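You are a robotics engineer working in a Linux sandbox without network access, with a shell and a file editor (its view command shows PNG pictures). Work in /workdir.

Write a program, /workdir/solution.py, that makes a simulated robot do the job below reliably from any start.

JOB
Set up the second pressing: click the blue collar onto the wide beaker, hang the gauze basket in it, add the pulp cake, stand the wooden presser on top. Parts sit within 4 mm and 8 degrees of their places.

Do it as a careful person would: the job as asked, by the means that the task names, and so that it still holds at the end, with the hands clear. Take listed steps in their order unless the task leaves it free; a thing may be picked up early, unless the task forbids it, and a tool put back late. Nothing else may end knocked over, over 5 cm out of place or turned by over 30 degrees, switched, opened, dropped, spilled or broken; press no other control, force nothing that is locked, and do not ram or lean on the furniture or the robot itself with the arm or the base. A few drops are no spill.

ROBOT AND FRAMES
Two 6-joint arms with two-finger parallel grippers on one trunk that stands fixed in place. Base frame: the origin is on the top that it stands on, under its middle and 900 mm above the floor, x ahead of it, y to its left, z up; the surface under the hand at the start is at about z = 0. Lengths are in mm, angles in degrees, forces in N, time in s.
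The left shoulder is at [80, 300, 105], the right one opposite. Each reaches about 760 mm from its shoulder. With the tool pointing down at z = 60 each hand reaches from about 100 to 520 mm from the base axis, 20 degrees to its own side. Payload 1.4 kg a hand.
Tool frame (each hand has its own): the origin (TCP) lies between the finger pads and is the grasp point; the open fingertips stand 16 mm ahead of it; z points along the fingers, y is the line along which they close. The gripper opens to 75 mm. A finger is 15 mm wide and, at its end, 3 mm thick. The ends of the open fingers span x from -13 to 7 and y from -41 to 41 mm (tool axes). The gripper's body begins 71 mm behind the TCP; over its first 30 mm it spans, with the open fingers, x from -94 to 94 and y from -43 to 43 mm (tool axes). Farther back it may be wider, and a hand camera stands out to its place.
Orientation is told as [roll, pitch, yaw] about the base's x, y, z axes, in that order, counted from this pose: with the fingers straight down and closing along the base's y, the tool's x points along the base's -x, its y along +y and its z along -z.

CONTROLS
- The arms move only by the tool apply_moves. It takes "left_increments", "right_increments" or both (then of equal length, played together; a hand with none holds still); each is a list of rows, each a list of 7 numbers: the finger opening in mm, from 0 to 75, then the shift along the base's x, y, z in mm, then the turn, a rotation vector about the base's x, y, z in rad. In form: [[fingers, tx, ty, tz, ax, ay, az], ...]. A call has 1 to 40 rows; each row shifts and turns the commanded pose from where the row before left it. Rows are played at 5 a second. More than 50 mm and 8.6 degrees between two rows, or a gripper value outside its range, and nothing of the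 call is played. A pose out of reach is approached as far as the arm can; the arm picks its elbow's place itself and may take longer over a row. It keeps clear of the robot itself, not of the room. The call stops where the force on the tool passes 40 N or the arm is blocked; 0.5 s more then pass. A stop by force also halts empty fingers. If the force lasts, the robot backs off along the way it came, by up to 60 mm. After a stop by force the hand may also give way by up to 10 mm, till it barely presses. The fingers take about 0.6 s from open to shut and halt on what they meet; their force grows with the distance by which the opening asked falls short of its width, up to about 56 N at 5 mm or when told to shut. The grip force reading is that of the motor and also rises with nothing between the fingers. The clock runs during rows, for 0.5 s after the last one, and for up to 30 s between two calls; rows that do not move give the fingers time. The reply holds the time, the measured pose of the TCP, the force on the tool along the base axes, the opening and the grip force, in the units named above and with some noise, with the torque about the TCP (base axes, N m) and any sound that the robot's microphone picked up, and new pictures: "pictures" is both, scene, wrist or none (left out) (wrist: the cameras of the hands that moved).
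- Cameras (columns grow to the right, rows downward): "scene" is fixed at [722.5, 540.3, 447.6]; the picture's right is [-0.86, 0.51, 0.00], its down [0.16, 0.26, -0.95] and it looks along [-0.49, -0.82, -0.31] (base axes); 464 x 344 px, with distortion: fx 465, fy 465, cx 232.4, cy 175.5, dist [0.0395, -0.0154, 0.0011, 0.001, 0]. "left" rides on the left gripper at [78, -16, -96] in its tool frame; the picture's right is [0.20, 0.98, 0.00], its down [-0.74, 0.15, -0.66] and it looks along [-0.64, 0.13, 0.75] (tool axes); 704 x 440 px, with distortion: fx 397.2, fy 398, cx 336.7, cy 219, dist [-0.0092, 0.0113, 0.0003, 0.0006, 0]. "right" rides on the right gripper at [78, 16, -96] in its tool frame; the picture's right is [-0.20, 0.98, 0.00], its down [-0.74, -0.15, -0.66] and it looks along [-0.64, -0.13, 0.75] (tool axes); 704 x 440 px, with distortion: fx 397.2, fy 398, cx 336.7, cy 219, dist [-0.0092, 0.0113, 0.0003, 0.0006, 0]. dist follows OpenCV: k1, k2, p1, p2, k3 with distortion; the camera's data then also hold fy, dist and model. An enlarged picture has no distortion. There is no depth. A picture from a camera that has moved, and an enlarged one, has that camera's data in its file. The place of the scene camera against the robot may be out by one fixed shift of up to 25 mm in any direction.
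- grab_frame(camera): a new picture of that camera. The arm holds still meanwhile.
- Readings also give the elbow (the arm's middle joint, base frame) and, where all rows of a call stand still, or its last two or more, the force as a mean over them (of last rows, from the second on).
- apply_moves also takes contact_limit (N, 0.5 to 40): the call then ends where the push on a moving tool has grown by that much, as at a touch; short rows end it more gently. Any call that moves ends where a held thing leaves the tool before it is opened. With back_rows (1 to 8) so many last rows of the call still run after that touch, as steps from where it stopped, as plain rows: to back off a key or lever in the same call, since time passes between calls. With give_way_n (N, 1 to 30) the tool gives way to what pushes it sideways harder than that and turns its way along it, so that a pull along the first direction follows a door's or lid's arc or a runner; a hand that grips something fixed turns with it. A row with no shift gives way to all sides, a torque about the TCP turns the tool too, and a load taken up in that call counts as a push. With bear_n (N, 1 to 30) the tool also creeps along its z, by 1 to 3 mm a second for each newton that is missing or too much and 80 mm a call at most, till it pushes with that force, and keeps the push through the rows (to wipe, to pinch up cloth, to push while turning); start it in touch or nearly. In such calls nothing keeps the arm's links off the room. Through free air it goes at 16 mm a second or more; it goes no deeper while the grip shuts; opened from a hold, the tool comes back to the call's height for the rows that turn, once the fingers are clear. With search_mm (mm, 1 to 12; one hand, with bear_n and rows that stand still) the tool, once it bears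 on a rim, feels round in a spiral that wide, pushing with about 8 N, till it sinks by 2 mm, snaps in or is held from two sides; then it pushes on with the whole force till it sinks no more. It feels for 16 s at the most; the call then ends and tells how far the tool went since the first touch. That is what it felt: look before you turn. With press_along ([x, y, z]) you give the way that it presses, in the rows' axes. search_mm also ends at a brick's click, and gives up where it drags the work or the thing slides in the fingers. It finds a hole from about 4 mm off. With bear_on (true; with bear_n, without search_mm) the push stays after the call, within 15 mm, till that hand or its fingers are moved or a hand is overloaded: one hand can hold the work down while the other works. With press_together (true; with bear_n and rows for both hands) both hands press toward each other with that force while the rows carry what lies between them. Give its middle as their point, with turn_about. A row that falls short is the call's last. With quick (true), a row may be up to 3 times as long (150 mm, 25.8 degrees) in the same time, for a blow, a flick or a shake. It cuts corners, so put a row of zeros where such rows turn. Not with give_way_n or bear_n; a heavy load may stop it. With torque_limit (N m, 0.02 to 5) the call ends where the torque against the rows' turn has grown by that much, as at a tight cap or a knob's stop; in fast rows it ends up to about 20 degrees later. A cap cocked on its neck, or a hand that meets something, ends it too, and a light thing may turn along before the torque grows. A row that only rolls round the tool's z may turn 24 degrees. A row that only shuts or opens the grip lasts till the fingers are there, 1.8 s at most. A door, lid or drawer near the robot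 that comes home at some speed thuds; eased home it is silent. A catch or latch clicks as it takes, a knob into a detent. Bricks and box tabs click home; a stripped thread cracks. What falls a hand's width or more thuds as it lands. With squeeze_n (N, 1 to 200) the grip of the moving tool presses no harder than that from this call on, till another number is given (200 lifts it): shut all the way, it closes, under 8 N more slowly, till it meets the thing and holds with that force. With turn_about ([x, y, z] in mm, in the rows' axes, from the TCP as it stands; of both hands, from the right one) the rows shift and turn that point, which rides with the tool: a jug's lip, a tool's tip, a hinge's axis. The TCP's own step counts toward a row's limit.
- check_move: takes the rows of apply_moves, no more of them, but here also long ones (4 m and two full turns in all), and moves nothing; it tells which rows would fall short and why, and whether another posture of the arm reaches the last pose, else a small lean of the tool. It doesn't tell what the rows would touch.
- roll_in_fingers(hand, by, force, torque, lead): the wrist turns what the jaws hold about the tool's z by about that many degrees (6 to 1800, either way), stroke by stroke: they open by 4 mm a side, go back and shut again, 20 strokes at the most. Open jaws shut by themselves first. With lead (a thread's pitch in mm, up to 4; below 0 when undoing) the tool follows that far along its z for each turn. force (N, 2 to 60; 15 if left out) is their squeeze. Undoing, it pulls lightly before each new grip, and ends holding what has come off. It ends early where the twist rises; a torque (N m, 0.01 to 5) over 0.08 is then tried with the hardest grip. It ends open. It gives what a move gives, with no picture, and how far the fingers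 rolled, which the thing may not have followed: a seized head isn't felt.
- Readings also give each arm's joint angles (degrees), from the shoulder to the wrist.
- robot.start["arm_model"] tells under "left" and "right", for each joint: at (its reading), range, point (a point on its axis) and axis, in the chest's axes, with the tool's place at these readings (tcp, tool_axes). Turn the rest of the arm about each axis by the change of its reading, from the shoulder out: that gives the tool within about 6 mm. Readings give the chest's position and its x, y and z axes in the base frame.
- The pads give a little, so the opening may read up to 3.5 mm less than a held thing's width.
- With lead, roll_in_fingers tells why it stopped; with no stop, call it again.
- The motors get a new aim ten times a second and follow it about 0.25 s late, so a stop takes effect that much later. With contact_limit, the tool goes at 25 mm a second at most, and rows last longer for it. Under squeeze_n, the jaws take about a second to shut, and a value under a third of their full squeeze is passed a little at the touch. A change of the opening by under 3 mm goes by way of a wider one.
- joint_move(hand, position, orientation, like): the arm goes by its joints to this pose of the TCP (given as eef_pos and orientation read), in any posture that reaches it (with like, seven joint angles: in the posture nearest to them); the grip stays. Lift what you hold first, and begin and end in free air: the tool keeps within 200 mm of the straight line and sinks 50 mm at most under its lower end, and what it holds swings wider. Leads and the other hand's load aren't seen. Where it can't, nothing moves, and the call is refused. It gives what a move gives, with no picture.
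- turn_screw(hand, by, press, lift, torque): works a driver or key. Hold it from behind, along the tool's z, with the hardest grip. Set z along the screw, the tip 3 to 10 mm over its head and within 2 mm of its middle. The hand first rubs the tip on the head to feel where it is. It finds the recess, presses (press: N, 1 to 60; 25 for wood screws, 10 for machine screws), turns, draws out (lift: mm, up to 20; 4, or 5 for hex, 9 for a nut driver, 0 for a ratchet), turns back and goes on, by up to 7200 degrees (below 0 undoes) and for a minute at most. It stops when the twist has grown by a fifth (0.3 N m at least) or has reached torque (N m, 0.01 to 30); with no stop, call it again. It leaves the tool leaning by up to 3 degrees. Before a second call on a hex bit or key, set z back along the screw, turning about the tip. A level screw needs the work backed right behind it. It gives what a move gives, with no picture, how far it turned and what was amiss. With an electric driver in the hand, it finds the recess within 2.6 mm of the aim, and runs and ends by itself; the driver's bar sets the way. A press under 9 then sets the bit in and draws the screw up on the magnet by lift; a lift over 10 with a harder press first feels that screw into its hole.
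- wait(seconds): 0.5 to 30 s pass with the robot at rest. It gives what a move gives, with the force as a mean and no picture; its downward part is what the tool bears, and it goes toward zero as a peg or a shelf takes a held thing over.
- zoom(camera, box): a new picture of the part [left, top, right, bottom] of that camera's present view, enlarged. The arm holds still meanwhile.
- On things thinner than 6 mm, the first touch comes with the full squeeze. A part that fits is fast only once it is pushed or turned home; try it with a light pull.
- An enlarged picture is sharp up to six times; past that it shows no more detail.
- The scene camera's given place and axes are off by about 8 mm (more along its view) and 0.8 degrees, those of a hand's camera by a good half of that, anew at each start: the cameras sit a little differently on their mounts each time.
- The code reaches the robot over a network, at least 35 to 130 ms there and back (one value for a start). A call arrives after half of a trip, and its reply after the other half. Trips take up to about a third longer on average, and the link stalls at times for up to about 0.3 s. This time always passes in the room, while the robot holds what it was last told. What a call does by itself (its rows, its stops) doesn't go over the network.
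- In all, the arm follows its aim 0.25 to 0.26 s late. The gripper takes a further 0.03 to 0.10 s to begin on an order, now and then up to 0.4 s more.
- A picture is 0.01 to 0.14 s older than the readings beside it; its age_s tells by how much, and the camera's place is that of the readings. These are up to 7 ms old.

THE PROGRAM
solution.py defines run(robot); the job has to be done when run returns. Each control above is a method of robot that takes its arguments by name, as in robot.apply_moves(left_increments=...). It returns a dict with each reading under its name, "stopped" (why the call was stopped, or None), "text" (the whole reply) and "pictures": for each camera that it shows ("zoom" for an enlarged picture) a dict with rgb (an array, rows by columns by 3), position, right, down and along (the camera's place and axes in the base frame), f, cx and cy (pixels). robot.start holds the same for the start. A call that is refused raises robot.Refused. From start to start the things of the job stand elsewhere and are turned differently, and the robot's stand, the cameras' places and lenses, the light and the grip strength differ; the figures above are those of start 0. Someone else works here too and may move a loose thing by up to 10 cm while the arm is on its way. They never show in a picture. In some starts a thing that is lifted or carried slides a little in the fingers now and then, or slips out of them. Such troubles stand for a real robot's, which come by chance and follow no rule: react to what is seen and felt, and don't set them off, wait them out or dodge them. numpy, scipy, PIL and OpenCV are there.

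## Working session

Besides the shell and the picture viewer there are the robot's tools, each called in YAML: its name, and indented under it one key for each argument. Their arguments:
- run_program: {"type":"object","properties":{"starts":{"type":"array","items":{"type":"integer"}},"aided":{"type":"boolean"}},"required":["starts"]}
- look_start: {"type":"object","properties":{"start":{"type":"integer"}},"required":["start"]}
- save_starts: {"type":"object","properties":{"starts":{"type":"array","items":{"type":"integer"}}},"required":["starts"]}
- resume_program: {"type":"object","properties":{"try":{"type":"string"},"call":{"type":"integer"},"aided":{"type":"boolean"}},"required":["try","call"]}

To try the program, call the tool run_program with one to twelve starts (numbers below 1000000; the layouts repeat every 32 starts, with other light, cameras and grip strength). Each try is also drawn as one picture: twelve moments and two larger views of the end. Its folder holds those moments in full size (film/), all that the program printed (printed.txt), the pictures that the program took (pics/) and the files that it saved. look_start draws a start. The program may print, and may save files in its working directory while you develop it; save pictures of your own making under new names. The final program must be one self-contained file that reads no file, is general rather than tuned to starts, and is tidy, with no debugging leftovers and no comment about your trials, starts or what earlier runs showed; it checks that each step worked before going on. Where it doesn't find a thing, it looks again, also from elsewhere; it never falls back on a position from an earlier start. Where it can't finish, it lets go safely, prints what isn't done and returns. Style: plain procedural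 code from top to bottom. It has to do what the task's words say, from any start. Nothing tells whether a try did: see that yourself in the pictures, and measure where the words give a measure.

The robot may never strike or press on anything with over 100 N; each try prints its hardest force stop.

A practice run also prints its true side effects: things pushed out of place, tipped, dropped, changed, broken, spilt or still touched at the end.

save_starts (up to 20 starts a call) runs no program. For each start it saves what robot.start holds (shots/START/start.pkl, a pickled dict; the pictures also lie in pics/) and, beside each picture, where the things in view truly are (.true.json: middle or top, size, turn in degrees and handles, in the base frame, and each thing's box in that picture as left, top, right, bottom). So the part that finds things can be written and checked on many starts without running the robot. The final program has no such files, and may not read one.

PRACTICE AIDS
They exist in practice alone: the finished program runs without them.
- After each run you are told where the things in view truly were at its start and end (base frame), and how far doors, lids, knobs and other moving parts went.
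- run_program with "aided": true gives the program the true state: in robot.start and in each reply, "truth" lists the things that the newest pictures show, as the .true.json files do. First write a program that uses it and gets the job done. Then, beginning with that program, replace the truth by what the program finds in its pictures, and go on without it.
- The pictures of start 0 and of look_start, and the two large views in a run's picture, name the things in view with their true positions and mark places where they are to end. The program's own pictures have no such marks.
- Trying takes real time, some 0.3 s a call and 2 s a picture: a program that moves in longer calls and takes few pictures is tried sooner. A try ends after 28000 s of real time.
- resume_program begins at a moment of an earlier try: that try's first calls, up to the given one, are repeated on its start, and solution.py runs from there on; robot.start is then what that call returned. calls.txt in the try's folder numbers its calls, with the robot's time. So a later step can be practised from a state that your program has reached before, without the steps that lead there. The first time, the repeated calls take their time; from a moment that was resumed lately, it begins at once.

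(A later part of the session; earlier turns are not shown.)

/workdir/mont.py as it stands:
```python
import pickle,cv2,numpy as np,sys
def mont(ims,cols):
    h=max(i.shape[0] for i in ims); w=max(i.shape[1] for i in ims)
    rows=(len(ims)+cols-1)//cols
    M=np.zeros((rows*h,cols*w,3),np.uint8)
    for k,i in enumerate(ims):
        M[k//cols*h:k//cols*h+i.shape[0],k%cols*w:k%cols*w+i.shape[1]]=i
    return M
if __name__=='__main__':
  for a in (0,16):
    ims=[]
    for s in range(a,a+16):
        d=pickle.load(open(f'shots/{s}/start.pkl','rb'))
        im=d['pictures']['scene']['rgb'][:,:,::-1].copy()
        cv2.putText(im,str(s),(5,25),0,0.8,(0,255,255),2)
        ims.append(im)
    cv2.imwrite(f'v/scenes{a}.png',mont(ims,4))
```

View /workdir/v/scenes0.png

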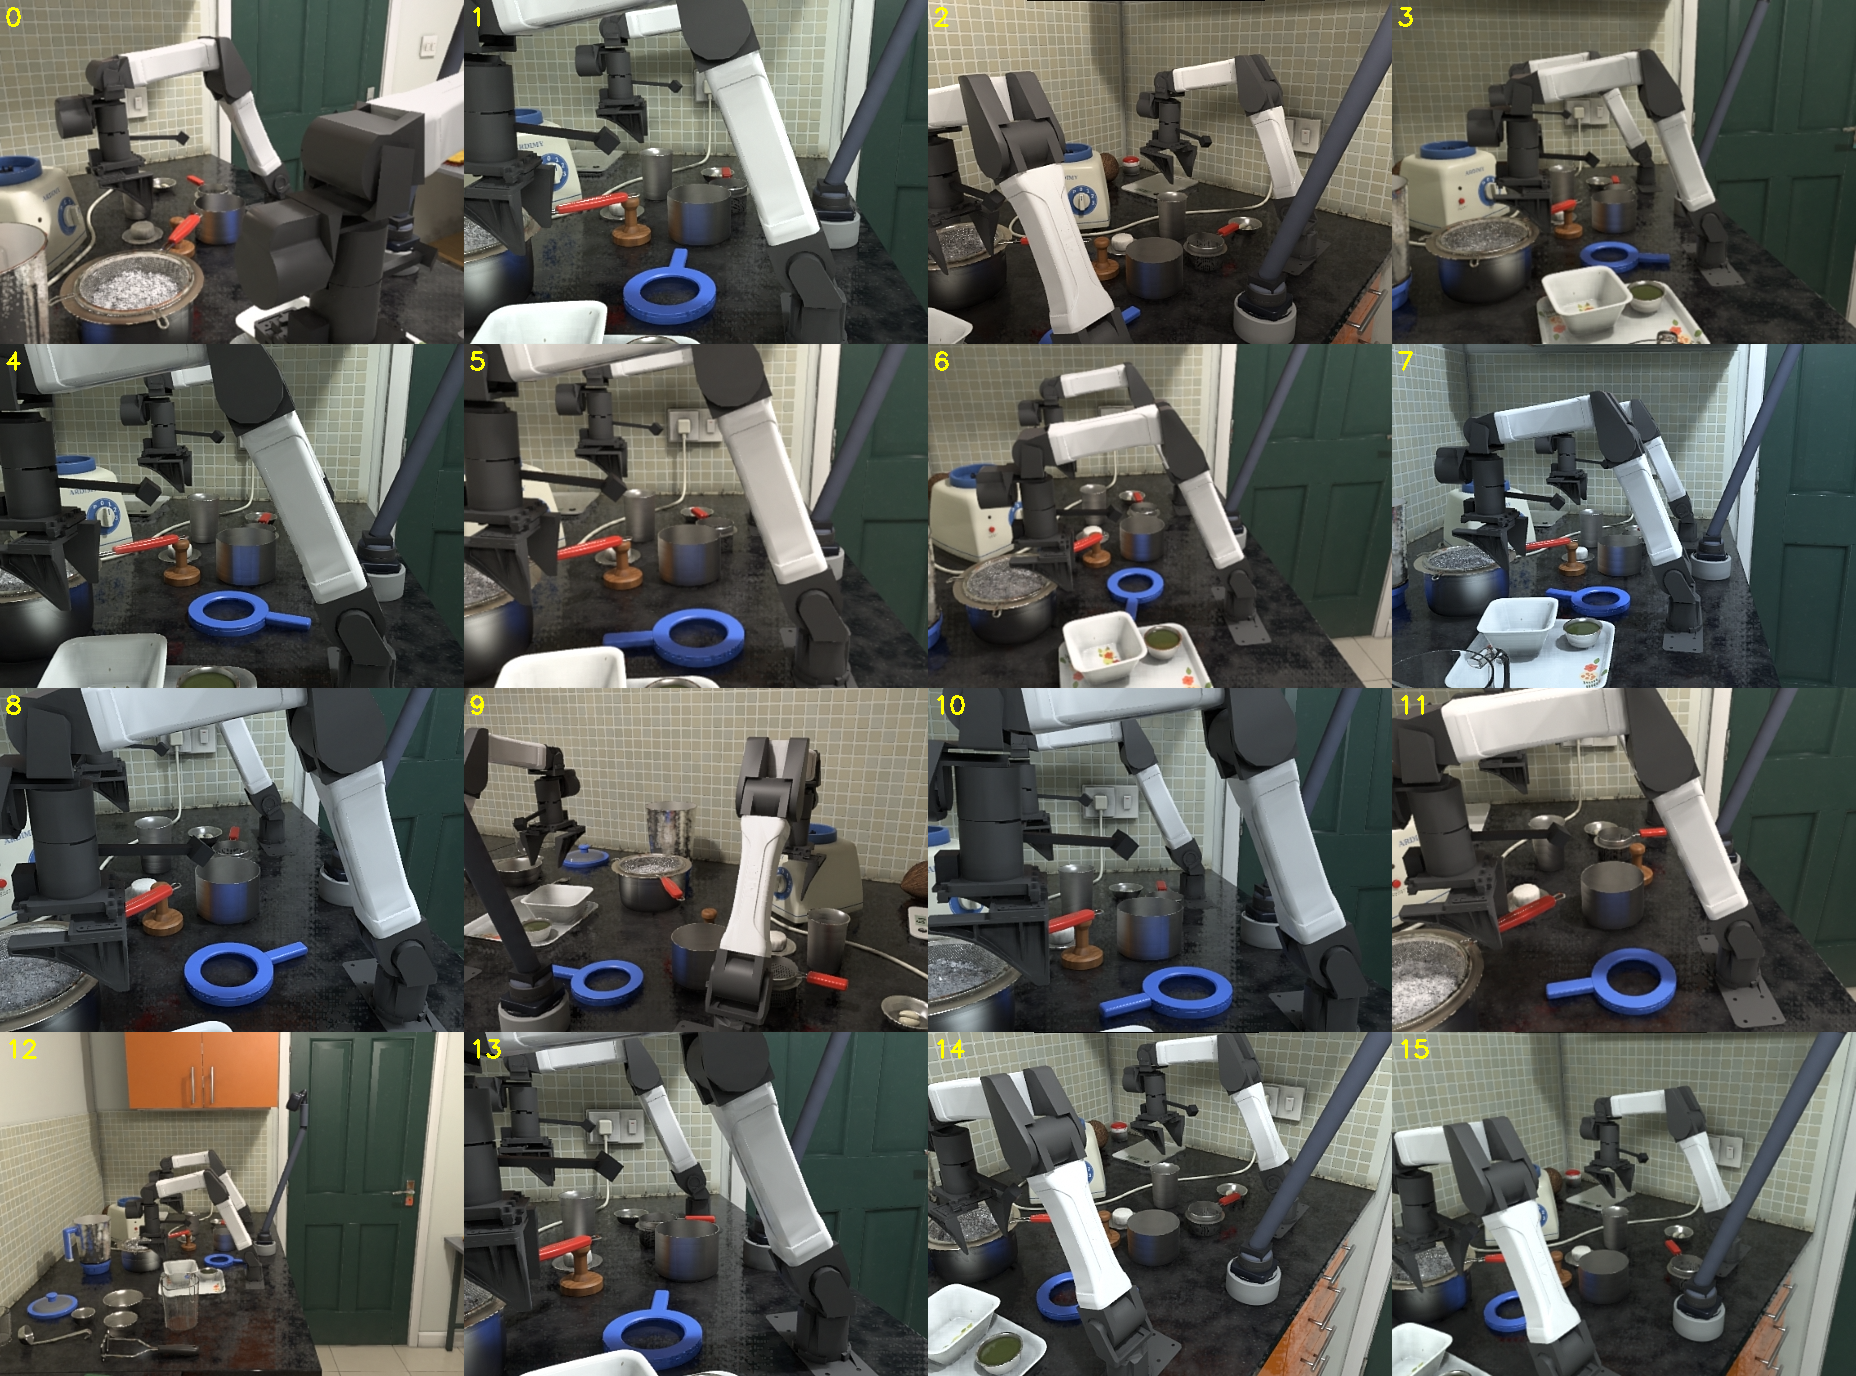

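View /workdir/v/scenes16.png

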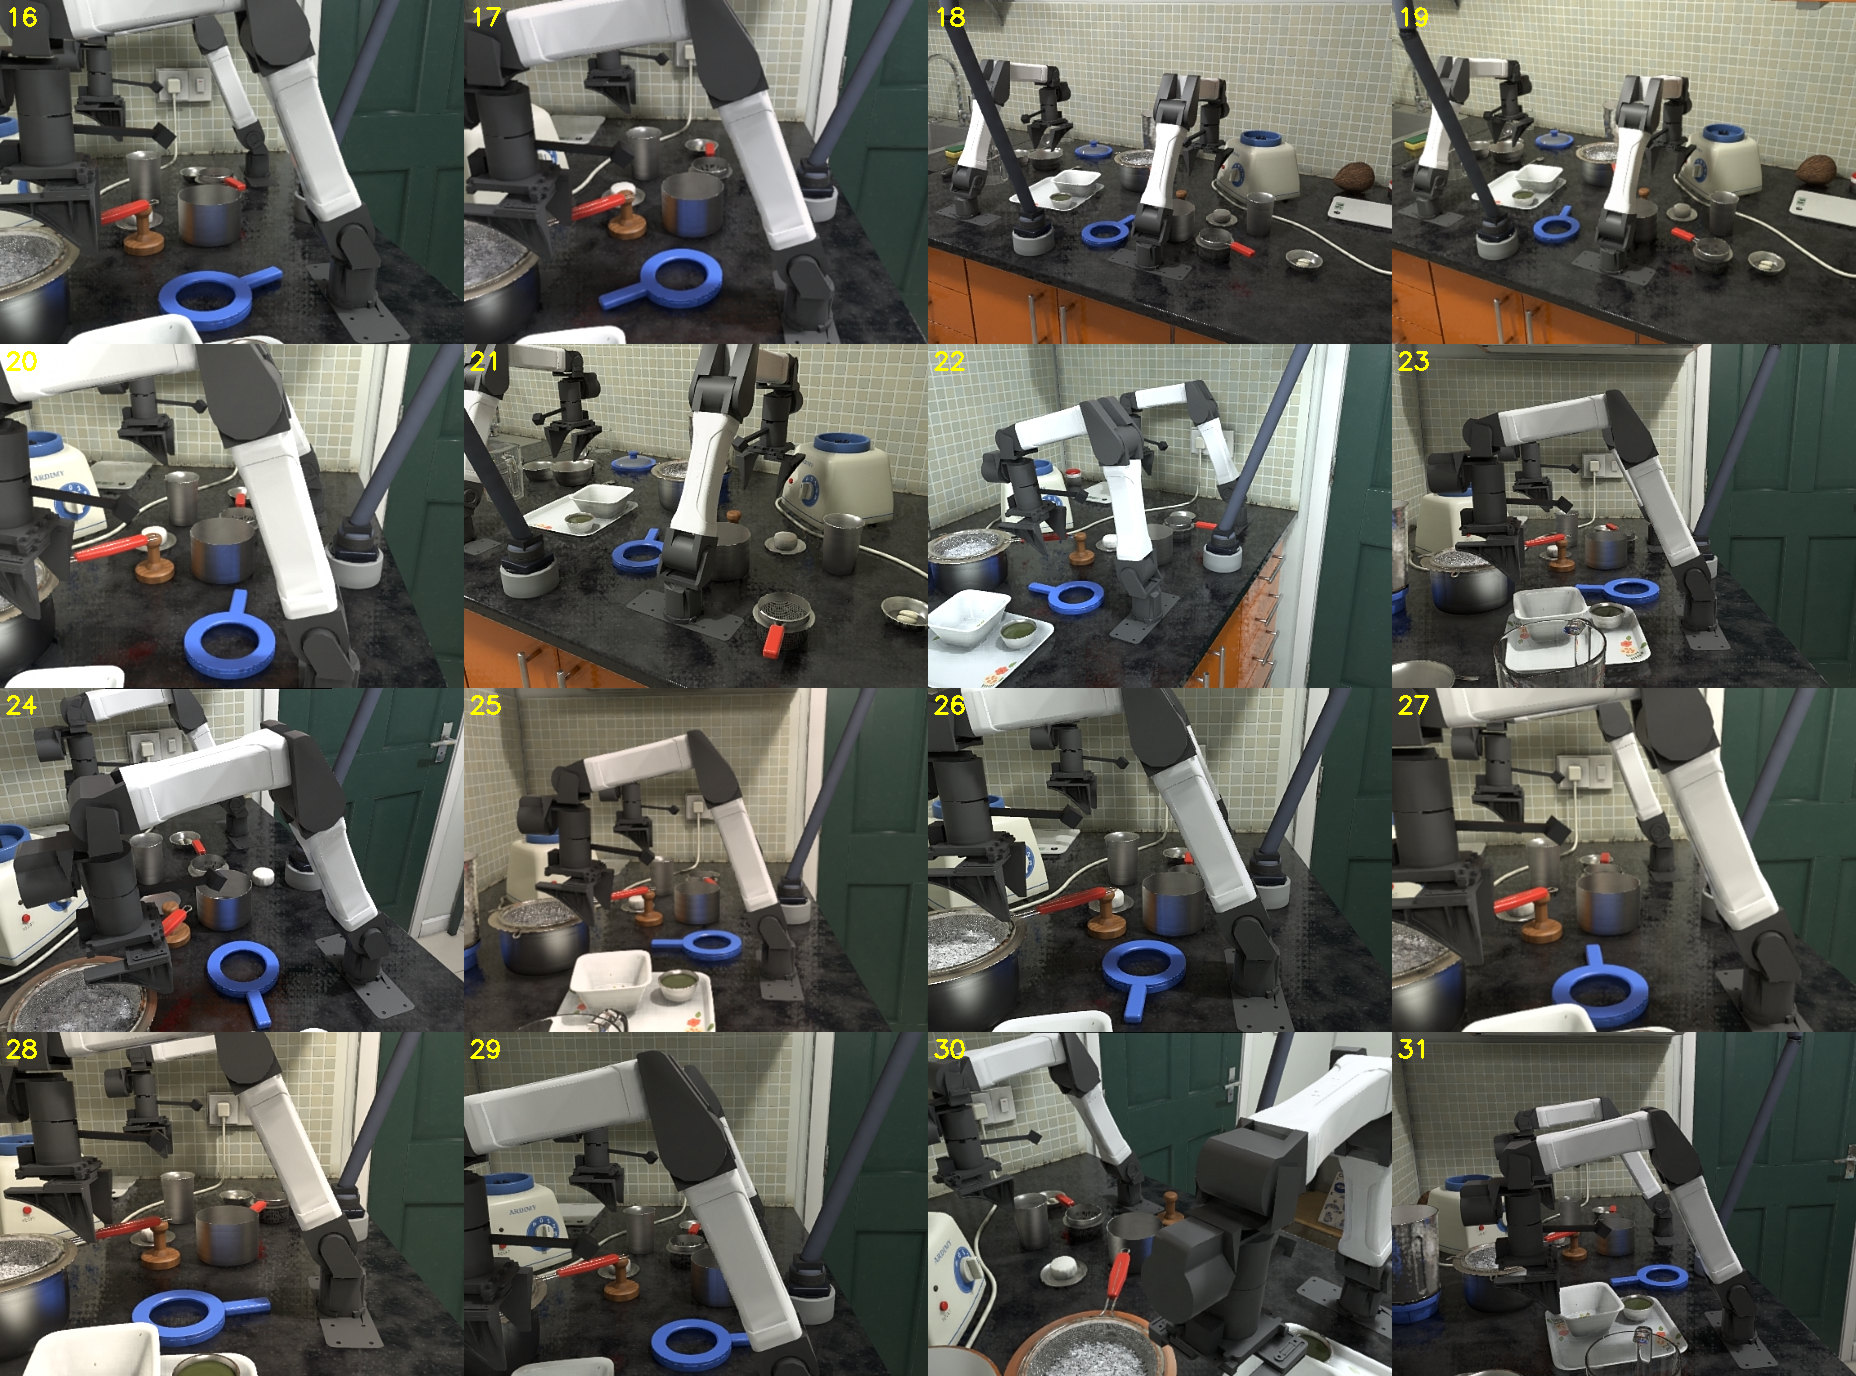

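```bash
cd /workdir; cat > kin.py <<'E'
import numpy as np
from scipy.spatial.transform import Rotation as Rot
DOWN=np.diag([-1.,1.,-1.])
J=[0,1,3,4,5,6]
def rotv(v): return Rot.from_rotvec(v).as_matrix()
def logr(R): return Rot.from_matrix(R).as_rotvec()
def rpy2R(o): return Rot.from_euler('xyz',o,degrees=True).as_matrix()@DOWN
def R2rpy(R): return Rot.from_matrix(R@DOWN).as_euler('xyz',degrees=True)
def arm_of(start,hand):
    m=start['arm_model'][hand]; c=np.array(start['chest position'])
    T=np.array(m['tool_axes']).T
    u,_,vt=np.linalg.svd(T)
    ax=np.array(m['axis'])[J]; ax/=np.linalg.norm(ax,axis=1)[:,None]
    return dict(at=np.array(m['at'])[J],lo=np.array(m['range'])[J,0],hi=np.array(m['range'])[J,1],pt=np.array(m['point'])[J]+c,ax=ax,tcp=np.array(m['tcp'])+c,R=u@vt)
def fk(a,q,jac=False):
    R=np.eye(3);t=np.zeros(3);P=[];A=[]
    for i in range(6):
        P.append(R@a['pt'][i]+t);A.append(R@a['ax'][i])
        Ri=rotv(a['ax'][i]*np.radians(q[i]-a['at'][i]))
        t=t+R@(a['pt'][i]-Ri@a['pt'][i]);R=R@Ri
    p=R@a['tcp']+t
    if jac:
        P=np.array(P);A=np.array(A)
        return p,R@a['R'],np.vstack([np.cross(A,p-P).T,A.T]),P
    return p,R@a['R']
def ik(a,p,R,q0,margin=2):
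    q=np.array(q0,float)
    W=np.array([1,1,1,200,200,200.])
    for _ in range(60):
        p1,R1,Jm,_=fk(a,q,True)
        e=np.r_[p-p1,logr(R@R1.T)]*W
        if np.linalg.norm(e)<0.05:break
        Jw=Jm*W[:,None]
        dq=np.degrees(np.linalg.solve(Jw.T@Jw+25*np.eye(6),Jw.T@e))
        dq*=min(1,20/np.abs(dq).max())
        q=np.clip(q+dq,a['lo']+margin,a['hi']-margin)
    return q,np.linalg.norm(e)
E
python3 - <<'E'
import pickle,numpy as np
from kin import *
np.set_printoptions(precision=1,suppress=True,linewidth=150)
d=pickle.load(open('shots/0/start.pkl','rb'))
for hand in ('left','right'):
  a=arm_of(d,hand)
  for s in (1,5,12,22):
    e=pickle.load(open(f'shots/{s}/start.pkl','rb'))
    q=np.array(e[hand+'_joint angles'])[J]
    p,R=fk(a,q);print(p,e[hand+'_eef_pos'],R2rpy(R),e[hand+'_orientation'])
# zero pose
a=arm_of(d,'right')
p,R,Jm,P=fk(a,[0,0,90,90,90,0],True);print(p,R,P,Jm)
a=arm_of(d,'left')
p,R,Jm,P=fk(a,[0,0,90,90,90,0],True);print(p,R,P,Jm)
a=arm_of(d,'right')
for tilt in (0,15,30,45):
  print('tilt',tilt)
  for r in (80,120,160,200,250,300,350,400,450,500):
    zs=[z for z in range(0,420,10) if ik(a,np.array([60+r,-300,z]),rpy2R([0,-tilt,0]),[0,10,90,70,90,0])[1]<1]
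    print(r,(min(zs),max(zs)) if zs else None,end='; ')
  print()
E
python3 - <<'E'
import pickle,cv2
from mont import mont
ims=[]
for s in (1,3,9,11,12,22):
    d=pickle.load(open(f'shots/{s}/start.pkl','rb'))
    for h in('left','right'):
        im=d['pictures'][h]['rgb'][:,:,::-1].copy(); cv2.putText(im,str(s)+h,(5,25),0,0.8,(0,255,255),2); ims.append(cv2.resize(im,None,fx=.65,fy=.65,interpolation=cv2.INTER_AREA))
cv2.imwrite('v/w.png',mont(ims,4))
for s in range(0,32,3):
    d=pickle.load(open(f'shots/{s}/start.pkl','rb'))
    print([(d['pictures'][h]['f'],d['pictures'][h]['cx'],d['pictures'][h]['cy'],d['pictures'][h]['rgb'].shape) for h in d['pictures']])
E
```

```text
[397.1 294.9 121.9] [397.4, 294.9, 122.2] [-0.6 -0.7  0.2] [-0.6, -0.8, 0.2]
[396.3 294.8 122. ] [396.3, 294.8, 122.2] [-0.6 -0.5  0.3] [-0.6, -0.5, 0.3]
[396.8 293.7 108.4] [397.1, 293.8, 108.3] [-0.8  0.3  0.2] [-0.7, 0.3, 0.3]
[306.7 295.6 120.1] [306.8, 295.4, 120.4] [-0.6 -0.6  0.3] [-0.6, -0.7, 0.3]
[ 398.1 -294.   125.1] [398.0, -293.8, 124.9] [ 0.8  0.6 -0.3] [0.8, 0.6, -0.2]
[ 397.3 -294.3  124.9] [397.2, -294.2, 125.0] [ 0.7  0.7 -0.3] [0.7, 0.8, -0.3]
[ 398.1 -294.   124.7] [398.2, -294.3, 124.7] [ 0.6  0.5 -0.2] [0.6, 0.5, -0.3]
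[ 397.7 -293.8  124.7] [397.7, -293.8, 124.5] [ 0.7  0.7 -0.1] [0.7, 0.7, -0.1]
[ 281.  -299.9  188.7] [[-1. -0. -0.]
 [-0.  1. -0.]
 [ 0. -0. -1.]] [[  60.  -299.9   64.1]
 [  80.  -299.9  105. ]
 [  80.  -299.9  369. ]
 [ 325.  -299.9  429. ]
 [ 364.5 -299.9  355. ]
 [ 325.  -299.9  319.7]] [[   0.    83.7 -180.3 -240.3    0.    -0.1]
 [ 221.     0.    -0.    -0.  -166.3   43.9]
 [  -0.  -201.  -201.1   44.     0.    -0. ]
 [   0.    -0.    -0.    -0.    -1.    -0. ]
 [   0.     1.     1.     1.    -0.    -0. ]
 [   1.     0.    -0.    -0.     0.    -1. ]]
[281.  300.1 188.7] [[-1. -0. -0.]
 [-0.  1.  0.]
 [ 0.  0. -1.]] [[ 60.  300.1  64.1]
 [ 80.  300.1 105. ]
 [ 80.  300.1 369. ]
 [325.  300.1 429. ]
 [364.5 300.2 355. ]
 [325.  300.1 319.8]] [[   0.    83.7 -180.3 -240.3   -0.    -0. ]
 [-221.     0.    -0.    -0.   166.3  -44. ]
 [   0.  -201.  -201.    44.    -0.    -0. ]
 [   0.    -0.    -0.    -0.     1.     0. ]
 [   0.     1.     1.     1.     0.    -0. ]
 [  -1.     0.     0.    -0.    -0.     1. ]]
tilt 0
80 (0, 120); 120 (0, 150); 160 (0, 160); 200 (0, 170); 250 (0, 170); 300 (0, 160); 350 (0, 140); 400 (0, 100); 450 (0, 40); 500 None; 
tilt 15
80 (0, 150); 120 (0, 180); 160 (0, 200); 200 (0, 220); 250 (0, 230); 300 (0, 230); 350 (0, 210); 400 (0, 190); 450 (0, 150); 500 (0, 90); 
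tilt 30
80 (0, 180); 120 (0, 230); 160 (0, 260); 200 (0, 280); 250 (0, 290); 300 (0, 300); 350 (0, 290); 400 (0, 270); 450 (0, 250); 500 (0, 200); 
tilt 45
80 (100, 250); 120 (40, 300); 160 (0, 330); 200 (0, 350); 250 (0, 360); 300 (0, 370); 350 (0, 370); 400 (0, 350); 450 (0, 330); 500 (0, 290); 
[(465.0, 232.4, 175.5, (344, 464, 3)), (397.2, 336.7, 219.0, (440, 704, 3)), (397.2, 336.7, 219.0, (440, 704, 3))]
[(465.0, 232.4, 175.5, (344, 464, 3)), (397.2, 336.7, 219.0, (440, 704, 3)), (397.2, 336.7, 219.0, (440, 704, 3))]
[(465.0, 232.4, 175.5, (344, 464, 3)), (397.2, 336.7, 219.0, (440, 704, 3)), (397.2, 336.7, 219.0, (440, 704, 3))]
[(465.0, 232.4, 175.5, (344, 464, 3)), (397.2, 336.7, 219.0, (440, 704, 3)), (397.2, 336.7, 219.0, (440, 704, 3))]
[(465.0, 232.4, 175.5, (344, 464, 3)), (397.2, 336.7, 219.0, (440, 704, 3)), (397.2, 336.7, 219.0, (440, 704, 3))]
[(408.7, 232.4, 175.5, (344, 464, 3)), (397.2, 336.7, 219.0, (440, 704, 3)), (397.2, 336.7, 219.0, (440, 704, 3))]
[(465.0, 232.4, 175.5, (344, 464, 3)), (397.2, 336.7, 219.0, (440, 704, 3)), (397.2, 336.7, 219.0, (440, 704, 3))]
[(465.0, 232.4, 175.5, (344, 464, 3)), (397.2, 336.7, 219.0, (440, 704, 3)), (397.2, 336.7, 219.0, (440, 704, 3))]
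[(425.3, 232.4, 175.5, (344, 464, 3)), (397.2, 336.7, 219.0, (440, 704, 3)), (397.2, 336.7, 219.0, (440, 704, 3))]
[(465.0, 232.4, 175.5, (344, 464, 3)), (397.2, 336.7, 219.0, (440, 704, 3)), (397.2, 336.7, 219.0, (440, 704, 3))]
[(428.2, 232.4, 175.5, (344, 464, 3)), (397.2, 336.7, 219.0, (440, 704, 3)), (397.2, 336.7, 219.0, (440, 704, 3))]
```

View /workdir/v/w.png

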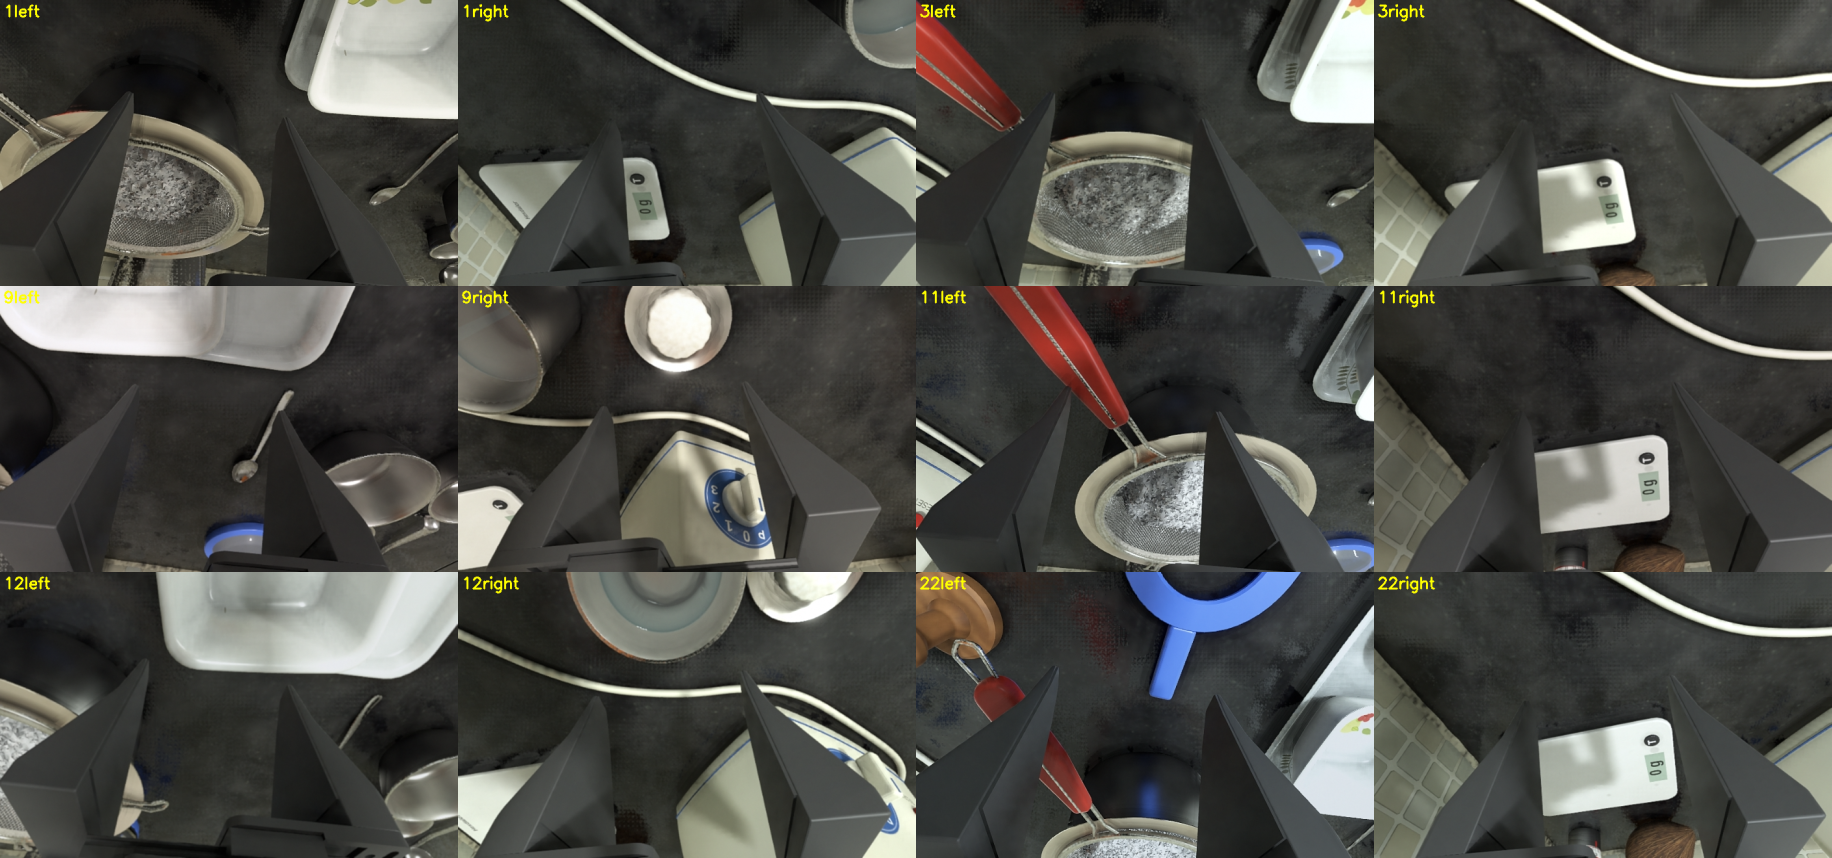

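```bash
cd /workdir; cat > dev.py <<'E'
import pickle,os,time
from scipy.optimize import least_squares
CAMT={'left':(np.array([78,-16,-96.]),np.array([[0.20,0.98,0],[-0.74,0.15,-0.66],[-0.64,0.13,0.75]]).T),
      'right':(np.array([78,16,-96.]),np.array([[-0.20,0.98,0],[-0.74,-0.15,-0.66],[-0.64,-0.13,0.75]]).T)}
HULL=np.array([[0,41,16],[0,-41,16],[94,43,-71],[94,-43,-71],[-94,43,-71],[-94,-43,-71],[95,0,-90]],float)
class S: pass
def init(robot):
    S.r=robot;S.last=robot.start;S.arm={h:arm_of(robot.start,h) for h in('left','right')} if 'arm_model' in robot.start else pickle.load(open('/workdir/arms.pkl','rb'))
    S.grip={'left':75,'right':75};S.log=[];S.truth={}
    upd(robot.start)
def upd(r):
    S.last=r
    tr=r.get('truth')
    if tr:
        if isinstance(tr,dict): tr=tr.get('things',[])
        for t in tr: S.truth[t['name']]=t
    return r
def pose(h): return np.array(S.last[h+'_eef_pos'],float),rpy2R(S.last[h+'_orientation'])
def joints(h): return np.array(S.last[h+'_joint angles'])[J]
def play(h,poses,grip=None,**kw):
    if grip is not None:S.grip[h]=grip
    rows=[[S.grip[h],*(b[0]-a[0]),*logr(b[1]@a[1].T)] for a,b in zip(poses,poses[1:])]
    rows=[[float(x) for x in r] for r in rows]
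    for i in range(0,len(rows),40):
        r=upd(S.r.apply_moves(**{h+'_increments':rows[i:i+40]},**kw))
        if r['stopped']: print('STOP',r['stopped']);break
    return r
def goq(h,q,step=35):
    a=S.arm[h];q0=joints(h)
    for n in range(2,200):
        P=[fk(a,q0+(q-q0)*t) for t in np.linspace(0,1,n+1)]
        if all(np.linalg.norm(x[0]-y[0])<step and np.linalg.norm(logr(x[1]@y[1].T))<0.13 for x,y in zip(P,P[1:])):break
    return play(h,P+[P[-1]])
def line(h,p,R=None,step=30,grip=None,**kw):
    p0,R0=pose(h)
    if R is None:R=R0
    w=logr(R@R0.T);n=int(max(np.linalg.norm(p-p0)/step,np.linalg.norm(w)/0.12))+1
    return play(h,[(p0+(p-p0)*t,rotv(w*t)@R0) for t in np.linspace(0,1,n+1)],grip,**kw)
def lookq(h,T,D,zmin=135,dirn=(0,0,-1),px=(340,120),q0=None):
    a=S.arm[h];ct,cR=CAMT[h];T=np.array(T,float);dirn=np.array(dirn,float);dirn/=np.linalg.norm(dirn)
    def res(q):
        p,R=fk(a,q);c=p+R@ct;v=T-c;d=np.linalg.norm(v);x=(R@cR).T@v/d
        w=np.array([(px[0]-337)/397,(px[1]-219)/397,1]);w/=np.linalg.norm(w)
        z=(p+HULL@R.T)[:,2]
        return np.r_[(x-w)*40,(d-D)/20,(v/d-dirn)*6,np.maximum(0,zmin-z)/3,(q-[q[0],10,90,70,90,0])*[0,.004,.004,.004,.004,.003]]
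    best=None
    for q7 in(-80,0,80):
        az=np.degrees(np.arctan2(T[1]-a['pt'][0][1],T[0]-60))*a['ax'][0][2]
        s=least_squares(res,[np.clip(az,-100,100),0,90,80,90,q7],bounds=(a['lo']+5,a['hi']-5),max_nfev=60)
        if best is None or s.cost<best.cost:best=s
    return best.x,best.cost
def snap(h,tag=''):
    r=upd(S.r.grab_frame(camera=h));p=r['pictures'][h]
    S.log.append(dict(tag=tag,hand=h,pic=p,read={k:v for k,v in r.items() if k!='pictures'},truth=dict(S.truth)))
    return p
def proj(pic,X):
    v=np.atleast_2d(X)-pic['position'];z=v@pic['along']
    return np.c_[pic['cx']+pic['f']*(v@pic['right'])/z,pic['cy']+pic['f']*(v@pic['down'])/z]
def zoom(h,box,tag=''):
    r=upd(S.r.zoom(camera=h,box=[int(b) for b in box]));p=r['pictures']['zoom']
    S.log.append(dict(tag=tag,hand=h,pic=p,box=box,read={k:v for k,v in r.items() if k!='pictures'},truth=dict(S.truth)))
    return p
def dump(): pickle.dump(S.log,open('log.pkl','wb'))
E
cat > ex1.py <<'E'
def run(robot):
    init(robot);print(os.getcwd());print(type(robot.start.get('truth')))
    np.set_printoptions(precision=1,suppress=True)
    for h in('left','right'):
        p,R=pose(h);line(h,p+[-40,0,70],rpy2R([0,-12,0]))
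    plan=[('left','blue collar'),('left','wooden presser'),('left',None),('right','gauze basket'),('right','wide steel beaker'),('right','pulp cake')]
    for h,n in plan:
        if n is None: goq(h,np.array([0,0,90,80,90,0.]));continue
        T=np.array(S.truth[n]['centre'])
        for D,dirn in((250,(0,0,-1)),(260,(0.7,0.0,-0.6))):
            q,c=lookq(h,T,D,dirn=dirn,zmin=145)
            goq(h,q);print(n,q,joints(h),c,pose(h)[0])
            pic=snap(h,n);u=proj(pic,T)[0]
            w=150 if n[0] in 'bgw' and n[1]!='o' else 90
            z=zoom(h,[max(0,u[0]-w),max(0,u[1]-w*.8),min(704,u[0]+w),min(440,u[1]+w*.8)],n)
            print(z['rgb'].shape,{k:v for k,v in z.items() if k!='rgb'})
    print(S.last['text'])
    dump()
E
cat kin.py dev.py ex1.py > solution.py
```

```text
(no output)
```

run_program:
  starts: [1]
  aided: true

```text
start 1: the program crashed; ended at 6 s after 5 calls; force stops 0; side effects: none; picture: runs/004_start1/film.png
truly, at the start (base frame, mm): wide steel beaker middle [228.0, 15.0, 40.0], turned -90.0 degrees; gauze basket middle [188.0, -163.0, 30.0], turned -84.0 degrees; pulp cake middle [396.0, -77.0, 15.0], turned -93.0 degrees; wooden presser middle [345.0, 45.0, 39.0], turned -90.0 degrees; blue collar middle [245.0, 198.0, 8.0], turned -88.0 degrees; strainer middle [446.0, 206.0, 76.0], turned -140.0 degrees; coconut pulp middle [511.0, 259.0, 67.0]; steel tumbler middle [344.0, -187.0, 53.0], turned -90.0 degrees; steel pot middle [513.0, 261.0, 50.0], turned -90.0 degrees; mixer cord middle [497.0, -223.0, 18.0]; square bowl middle [341.0, 417.0, 32.0], turned -78.0 degrees; kitchen scale tare button middle [545.0, -364.0, 19.0], slid to -0.0 (shut 0.0, open 2.0); garlic bowl middle [220.0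, -330.0, 12.0], turned -90.0 degrees; chilli paste bowl middle [235.0, 397.0, 18.0], turned -90.0 degrees; square plate middle [296.0, 456.0, 8.0], turned -85.0 degrees; steel saucer middle [396.0, -77.0, 4.0], turned -93.0 degrees
truly, at the end (base frame, mm): wide steel beaker middle [228.0, 15.0, 40.0], turned -90.0 degrees; gauze basket middle [188.0, -163.0, 30.0], turned -84.0 degrees; pulp cake middle [396.0, -77.0, 15.0], turned -93.0 degrees; wooden presser middle [345.0, 45.0, 39.0], turned -90.0 degrees; blue collar middle [245.0, 198.0, 8.0], turned -88.0 degrees; steel tumbler middle [344.0, -187.0, 53.0], turned -90.0 degrees; chilli paste bowl middle [235.0, 397.0, 18.0], turned -90.0 degrees; garlic bowl middle [220.0, -330.0, 12.0], turned -90.0 degrees; strainer middle [446.0, 206.0, 76.0], turned -140.0 degrees; mixer cord middle [497.0, -223.0, 18.0]; square bowl middle [341.0, 417.0, 32.0], turned -78.0 degrees; kitchen scale tare button middle [545.0, -364.0, 19.0], slid to -0.0 (shut 0.0, open 2.0); coconut pulp middle [511.0, 259.0, 67.0]; square plate middle [296.0, 456.0, 8.0], turned -85.0 degrees; mixer plug middle [260.0, -573.0, 210.0], turned -180.0 degrees; steel pot middle [513.0, 261.0, 50.0], turned -90.0 degrees
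truly, parts that move: kitchen scale tare button slides from 0 (shut) to 2 (open) mm: -0 at the start, -0 to -0 on the way, -0 at the end
/workdir/runs/004_start1
<class 'list'>
blue collar [ -7.9 -11.9 115.1  83.   65.5  70.1] [ -8.1 -12.1 115.9  82.6  65.8  68.3] 0.8468669045461419 [250.3 220.4 157.3]
(442, 704, 3) {'position': array([256. , 188.7, 278. ]), 'right': array([-1.,  0.,  0.]), 'down': array([0. , 1. , 0.3]), 'along': array([-0. ,  0.3, -1. ]), 'f': 733.4, 'cx': 353.5, 'cy': 404.6, 'age_s': 0.026}
Traceback (most recent call last):
  File "solution.py", line 112, in run
    goq(h,q);print(n,q,joints(h),c,pose(h)[0])
    ~~~^^^^^
  File "solution.py", line 66, in goq
    a=S.arm[h];q0=joints(h)
                  ~~~~~~^^^
  File "solution.py", line 56, in joints
    def joints(h): return np.array(S.last[h+'_joint angles'])[J]
                                   ~~~~~~^^^^^^^^^^^^^^^^^^^
KeyError: 'left_joint angles'
```

```bash
cd /workdir; sed -i 's/^    S.last=r$/    S.last={**S.last,**r}/; s/read={k:v for k,v in r.items() if k!=.pictures.}/read={k:v for k,v in S.last.items() if k not in("pictures","truth")}/' dev.py; cat kin.py dev.py ex1.py > solution.py
```

```text
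(no output)
```

run_program:
  starts: [1]
  aided: true

```text
start 1: the program ran to its end; ended at 38 s after 33 calls; force stops 0; side effects: none; picture: runs/005_start1/film.png
truly, at the start (base frame, mm): wide steel beaker middle [228.0, 15.0, 40.0], turned -90.0 degrees; gauze basket middle [188.0, -163.0, 30.0], turned -84.0 degrees; pulp cake middle [396.0, -77.0, 15.0], turned -93.0 degrees; wooden presser middle [345.0, 45.0, 39.0], turned -90.0 degrees; blue collar middle [245.0, 198.0, 8.0], turned -88.0 degrees; strainer middle [446.0, 206.0, 76.0], turned -140.0 degrees; coconut pulp middle [511.0, 259.0, 67.0]; steel tumbler middle [344.0, -187.0, 53.0], turned -90.0 degrees; steel pot middle [513.0, 261.0, 50.0], turned -90.0 degrees; mixer cord middle [497.0, -223.0, 18.0]; square bowl middle [341.0, 417.0, 32.0], turned -78.0 degrees; kitchen scale tare button middle [545.0, -364.0, 19.0], slid to -0.0 (shut 0.0, open 2.0); garlic bowl middle [220.0, -330.0, 12.0], turned -90.0 degrees; chilli paste bowl middle [235.0, 397.0, 18.0], turned -90.0 degrees; square plate middle [296.0, 456.0, 8.0], turned -85.0 degrees; steel saucer middle [396.0, -77.0, 4.0], turned -93.0 degrees
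truly, at the end (base frame, mm): wide steel beaker middle [228.0, 15.0, 40.0], turned -90.0 degrees; gauze basket middle [188.0, -163.0, 30.0], turned -84.0 degrees; pulp cake middle [396.0, -77.0, 15.0], turned -93.0 degrees; wooden presser middle [345.0, 45.0, 39.0], turned -90.0 degrees; blue collar middle [245.0, 198.0, 8.0], turned -88.0 degrees; steel tumbler middle [344.0, -187.0, 53.0], turned -90.0 degrees; steel saucer middle [396.0, -77.0, 4.0], turned -93.0 degrees; strainer middle [446.0, 206.0, 76.0], turned -140.0 degrees; square bowl middle [341.0, 417.0, 32.0], turned -78.0 degrees; mixer speed dial middle [524.0, -56.0, 89.0], turned to -0.0 degrees (shut 0.0, open 105.0); chilli paste bowl middle [235.0, 397.0, 18.0], turned -90.0 degrees; coconut pulp middle [511.0, 259.0, 67.0]; steel pot middle [513.0, 261.0, 50.0], turned -90.0 degrees; square plate middle [296.0, 456.0, 8.0], turned -85.0 degrees; mixer cord middle [497.0, -223.0, 18.0]; mixer reset button middle [590.0, 4.0, 86.0], slid to -0.0 (shut 0.0, open 3.0)
truly, parts that move: kitchen scale tare button slides from 0 (shut) to 2 (open) mm: -0 at the start, -0 to -0 on the way, -0 at the end; mixer speed dial turns from 0 (shut) to 105 (open) degrees: -0 at the start, -0 to -0 on the way, -0 at the end; mixer reset button slides from 0 (shut) to 3 (open) mm: -0 at the start, -0 to -0 on the way, -0 at the end
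), 'f': 1216.7, 'cx': 369.7, 'cy': 560.7, 'age_s': 0.054}
wooden presser [ 53.4   5.8  89.8  70.9 103.4  43.8] [ 52.    8.4  86.7  72.7 101.   44.4] 0.17395244862937928 [263.2  41.6 159.9]
(442, 704, 3) {'position': array([160.8,  38.5, 229.8]), 'right': array([-0.1,  1. , -0.1]), 'down': array([0.5, 0.1, 0.8]), 'along': array([ 0.8,  0. , -0.5]), 'f': 1217.4, 'cx': 326.7, 'cy': 499.6, 'age_s': 0.023}
gauze basket [  0.9 -39.5 130.2  83.   64.5  94.9] [  0.2 -39.2 129.3  83.5  65.6  93.1] 0.12054663101383785 [ 183.4 -190.8  163.3]
(442, 704, 3) {'position': array([ 190.8, -159.8,  285. ]), 'right': array([ 1. , -0.2, -0. ]), 'down': array([-0.2, -0.9,  0.3]), 'along': array([-0.1, -0.3, -1. ]), 'f': 755.5, 'cx': 359.3, 'cy': 416.9, 'age_s': 0.032}
gauze basket [ 57.4 -34.7 118.8  83.   95.6  53.6] [ 58.4 -33.6 119.6  82.8  94.6  57.3] 1.1912218176761702 [ 112.3 -170.3  159.1]
(442, 704, 3) {'position': array([  18.6, -165.8,  241.9]), 'right': array([0.2, 1. , 0.2]), 'down': array([ 0.6, -0.2,  0.8]), 'along': array([ 0.8, -0. , -0.6]), 'f': 730.4, 'cx': 351.7, 'cy': 371.7, 'age_s': 0.03}
wide steel beaker [38.9 18.6 81.8 83.  62.9 71.6] [39.2 18.3 81.2 83.8 65.2 69.7] 0.04836124899361928 [245.5 -10.1 167.9]
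(442, 704, 3) {'position': array([222.4,  11.7, 289.7]), 'right': array([0.7, 0.7, 0. ]), 'down': array([ 0.7, -0.7,  0.3]), 'along': array([ 0.2, -0.2, -1. ]), 'f': 765.3, 'cx': 336.1, 'cy': 422.2, 'age_s': 0.031}
wide steel beaker [ 77.4   8.6  86.2  78.6 108.   69.5] [ 76.2  10.4  83.8  80.  105.2  70. ] 0.166194422679284 [141.7  15.9 161.1]
(442, 704, 3) {'position': array([ 38.9,  22.5, 231.4]), 'right': array([0.1, 1. , 0.1]), 'down': array([ 0.5, -0.1,  0.8]), 'along': array([ 0.8, -0.1, -0.5]), 'f': 730.4, 'cx': 353.5, 'cy': 382.7, 'age_s': 0.051}
pulp cake [14.  27.3 70.6 83.  64.2 82.7] [14.2 26.3 70.2 83.  66.9 82.3] 0.4642171744299957 [ 405.7 -103.7  163.6]
(442, 704, 3) {'position': array([401.1, -67.5, 284.2]), 'right': array([ 1. ,  0.2, -0. ]), 'down': array([ 0.2, -0.9,  0.3]), 'along': array([ 0. , -0.3, -1. ]), 'f': 1216.7, 'cx': 360.4, 'cy': 573.0, 'age_s': 0.037}
pulp cake [40.1 13.5 80.4 75.9 96.4 31.7] [39.9 16.5 77.5 78.1 95.  33.8] 1.5275649783014966 [315.  -73.9 156. ]
(442, 704, 3) {'position': array([221.3, -67.4, 238.5]), 'right': array([0.1, 1. , 0. ]), 'down': array([ 0.6, -0.1,  0.8]), 'along': array([ 0.8, -0.1, -0.6]), 'f': 1217.4, 'cx': 354.4, 'cy': 484.4, 'age_s': 0.023}
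3.06 times; it has an f, cx and cy of its own
```

```bash
cd /workdir; ls runs/005_start1 runs/005_start1/pics | head -40; python3 - <<'E'
import pickle,cv2
from mont import mont
L=pickle.load(open('runs/005_start1/log.pkl','rb'))
cv2.imwrite('v/a.png',mont([l['pic']['rgb'][:,:,::-1] for l in L if 'box' in l][:6],2))
cv2.imwrite('v/b.png',mont([l['pic']['rgb'][:,:,::-1] for l in L if 'box' in l][6:],2))
cv2.imwrite('v/c.png',mont([cv2.resize(l['pic']['rgb'][:,:,::-1],None,fx=.6,fy=.6,interpolation=cv2.INTER_AREA) for l in L if 'box' not in l],4))
E
```

```text
runs/005_start1:
calls.txt
film
film.png
log.pkl
pics
printed.txt
solution.py

runs/005_start1/pics:
000_left.json
000_left.png
000_right.json
000_right.png
000_scene.json
000_scene.png
005_left.json
005_left.png
006_zoom.json
006_zoom.png
008_left.json
008_left.png
009_zoom.json
009_zoom.png
012_left.json
012_left.png
013_zoom.json
013_zoom.png
015_left.json
015_left.png
016_zoom.json
016_zoom.png
020_right.json
020_right.png
021_zoom.json
021_zoom.png
024_right.json
024_right.png
025_zoom.json
025_zoom.png
```

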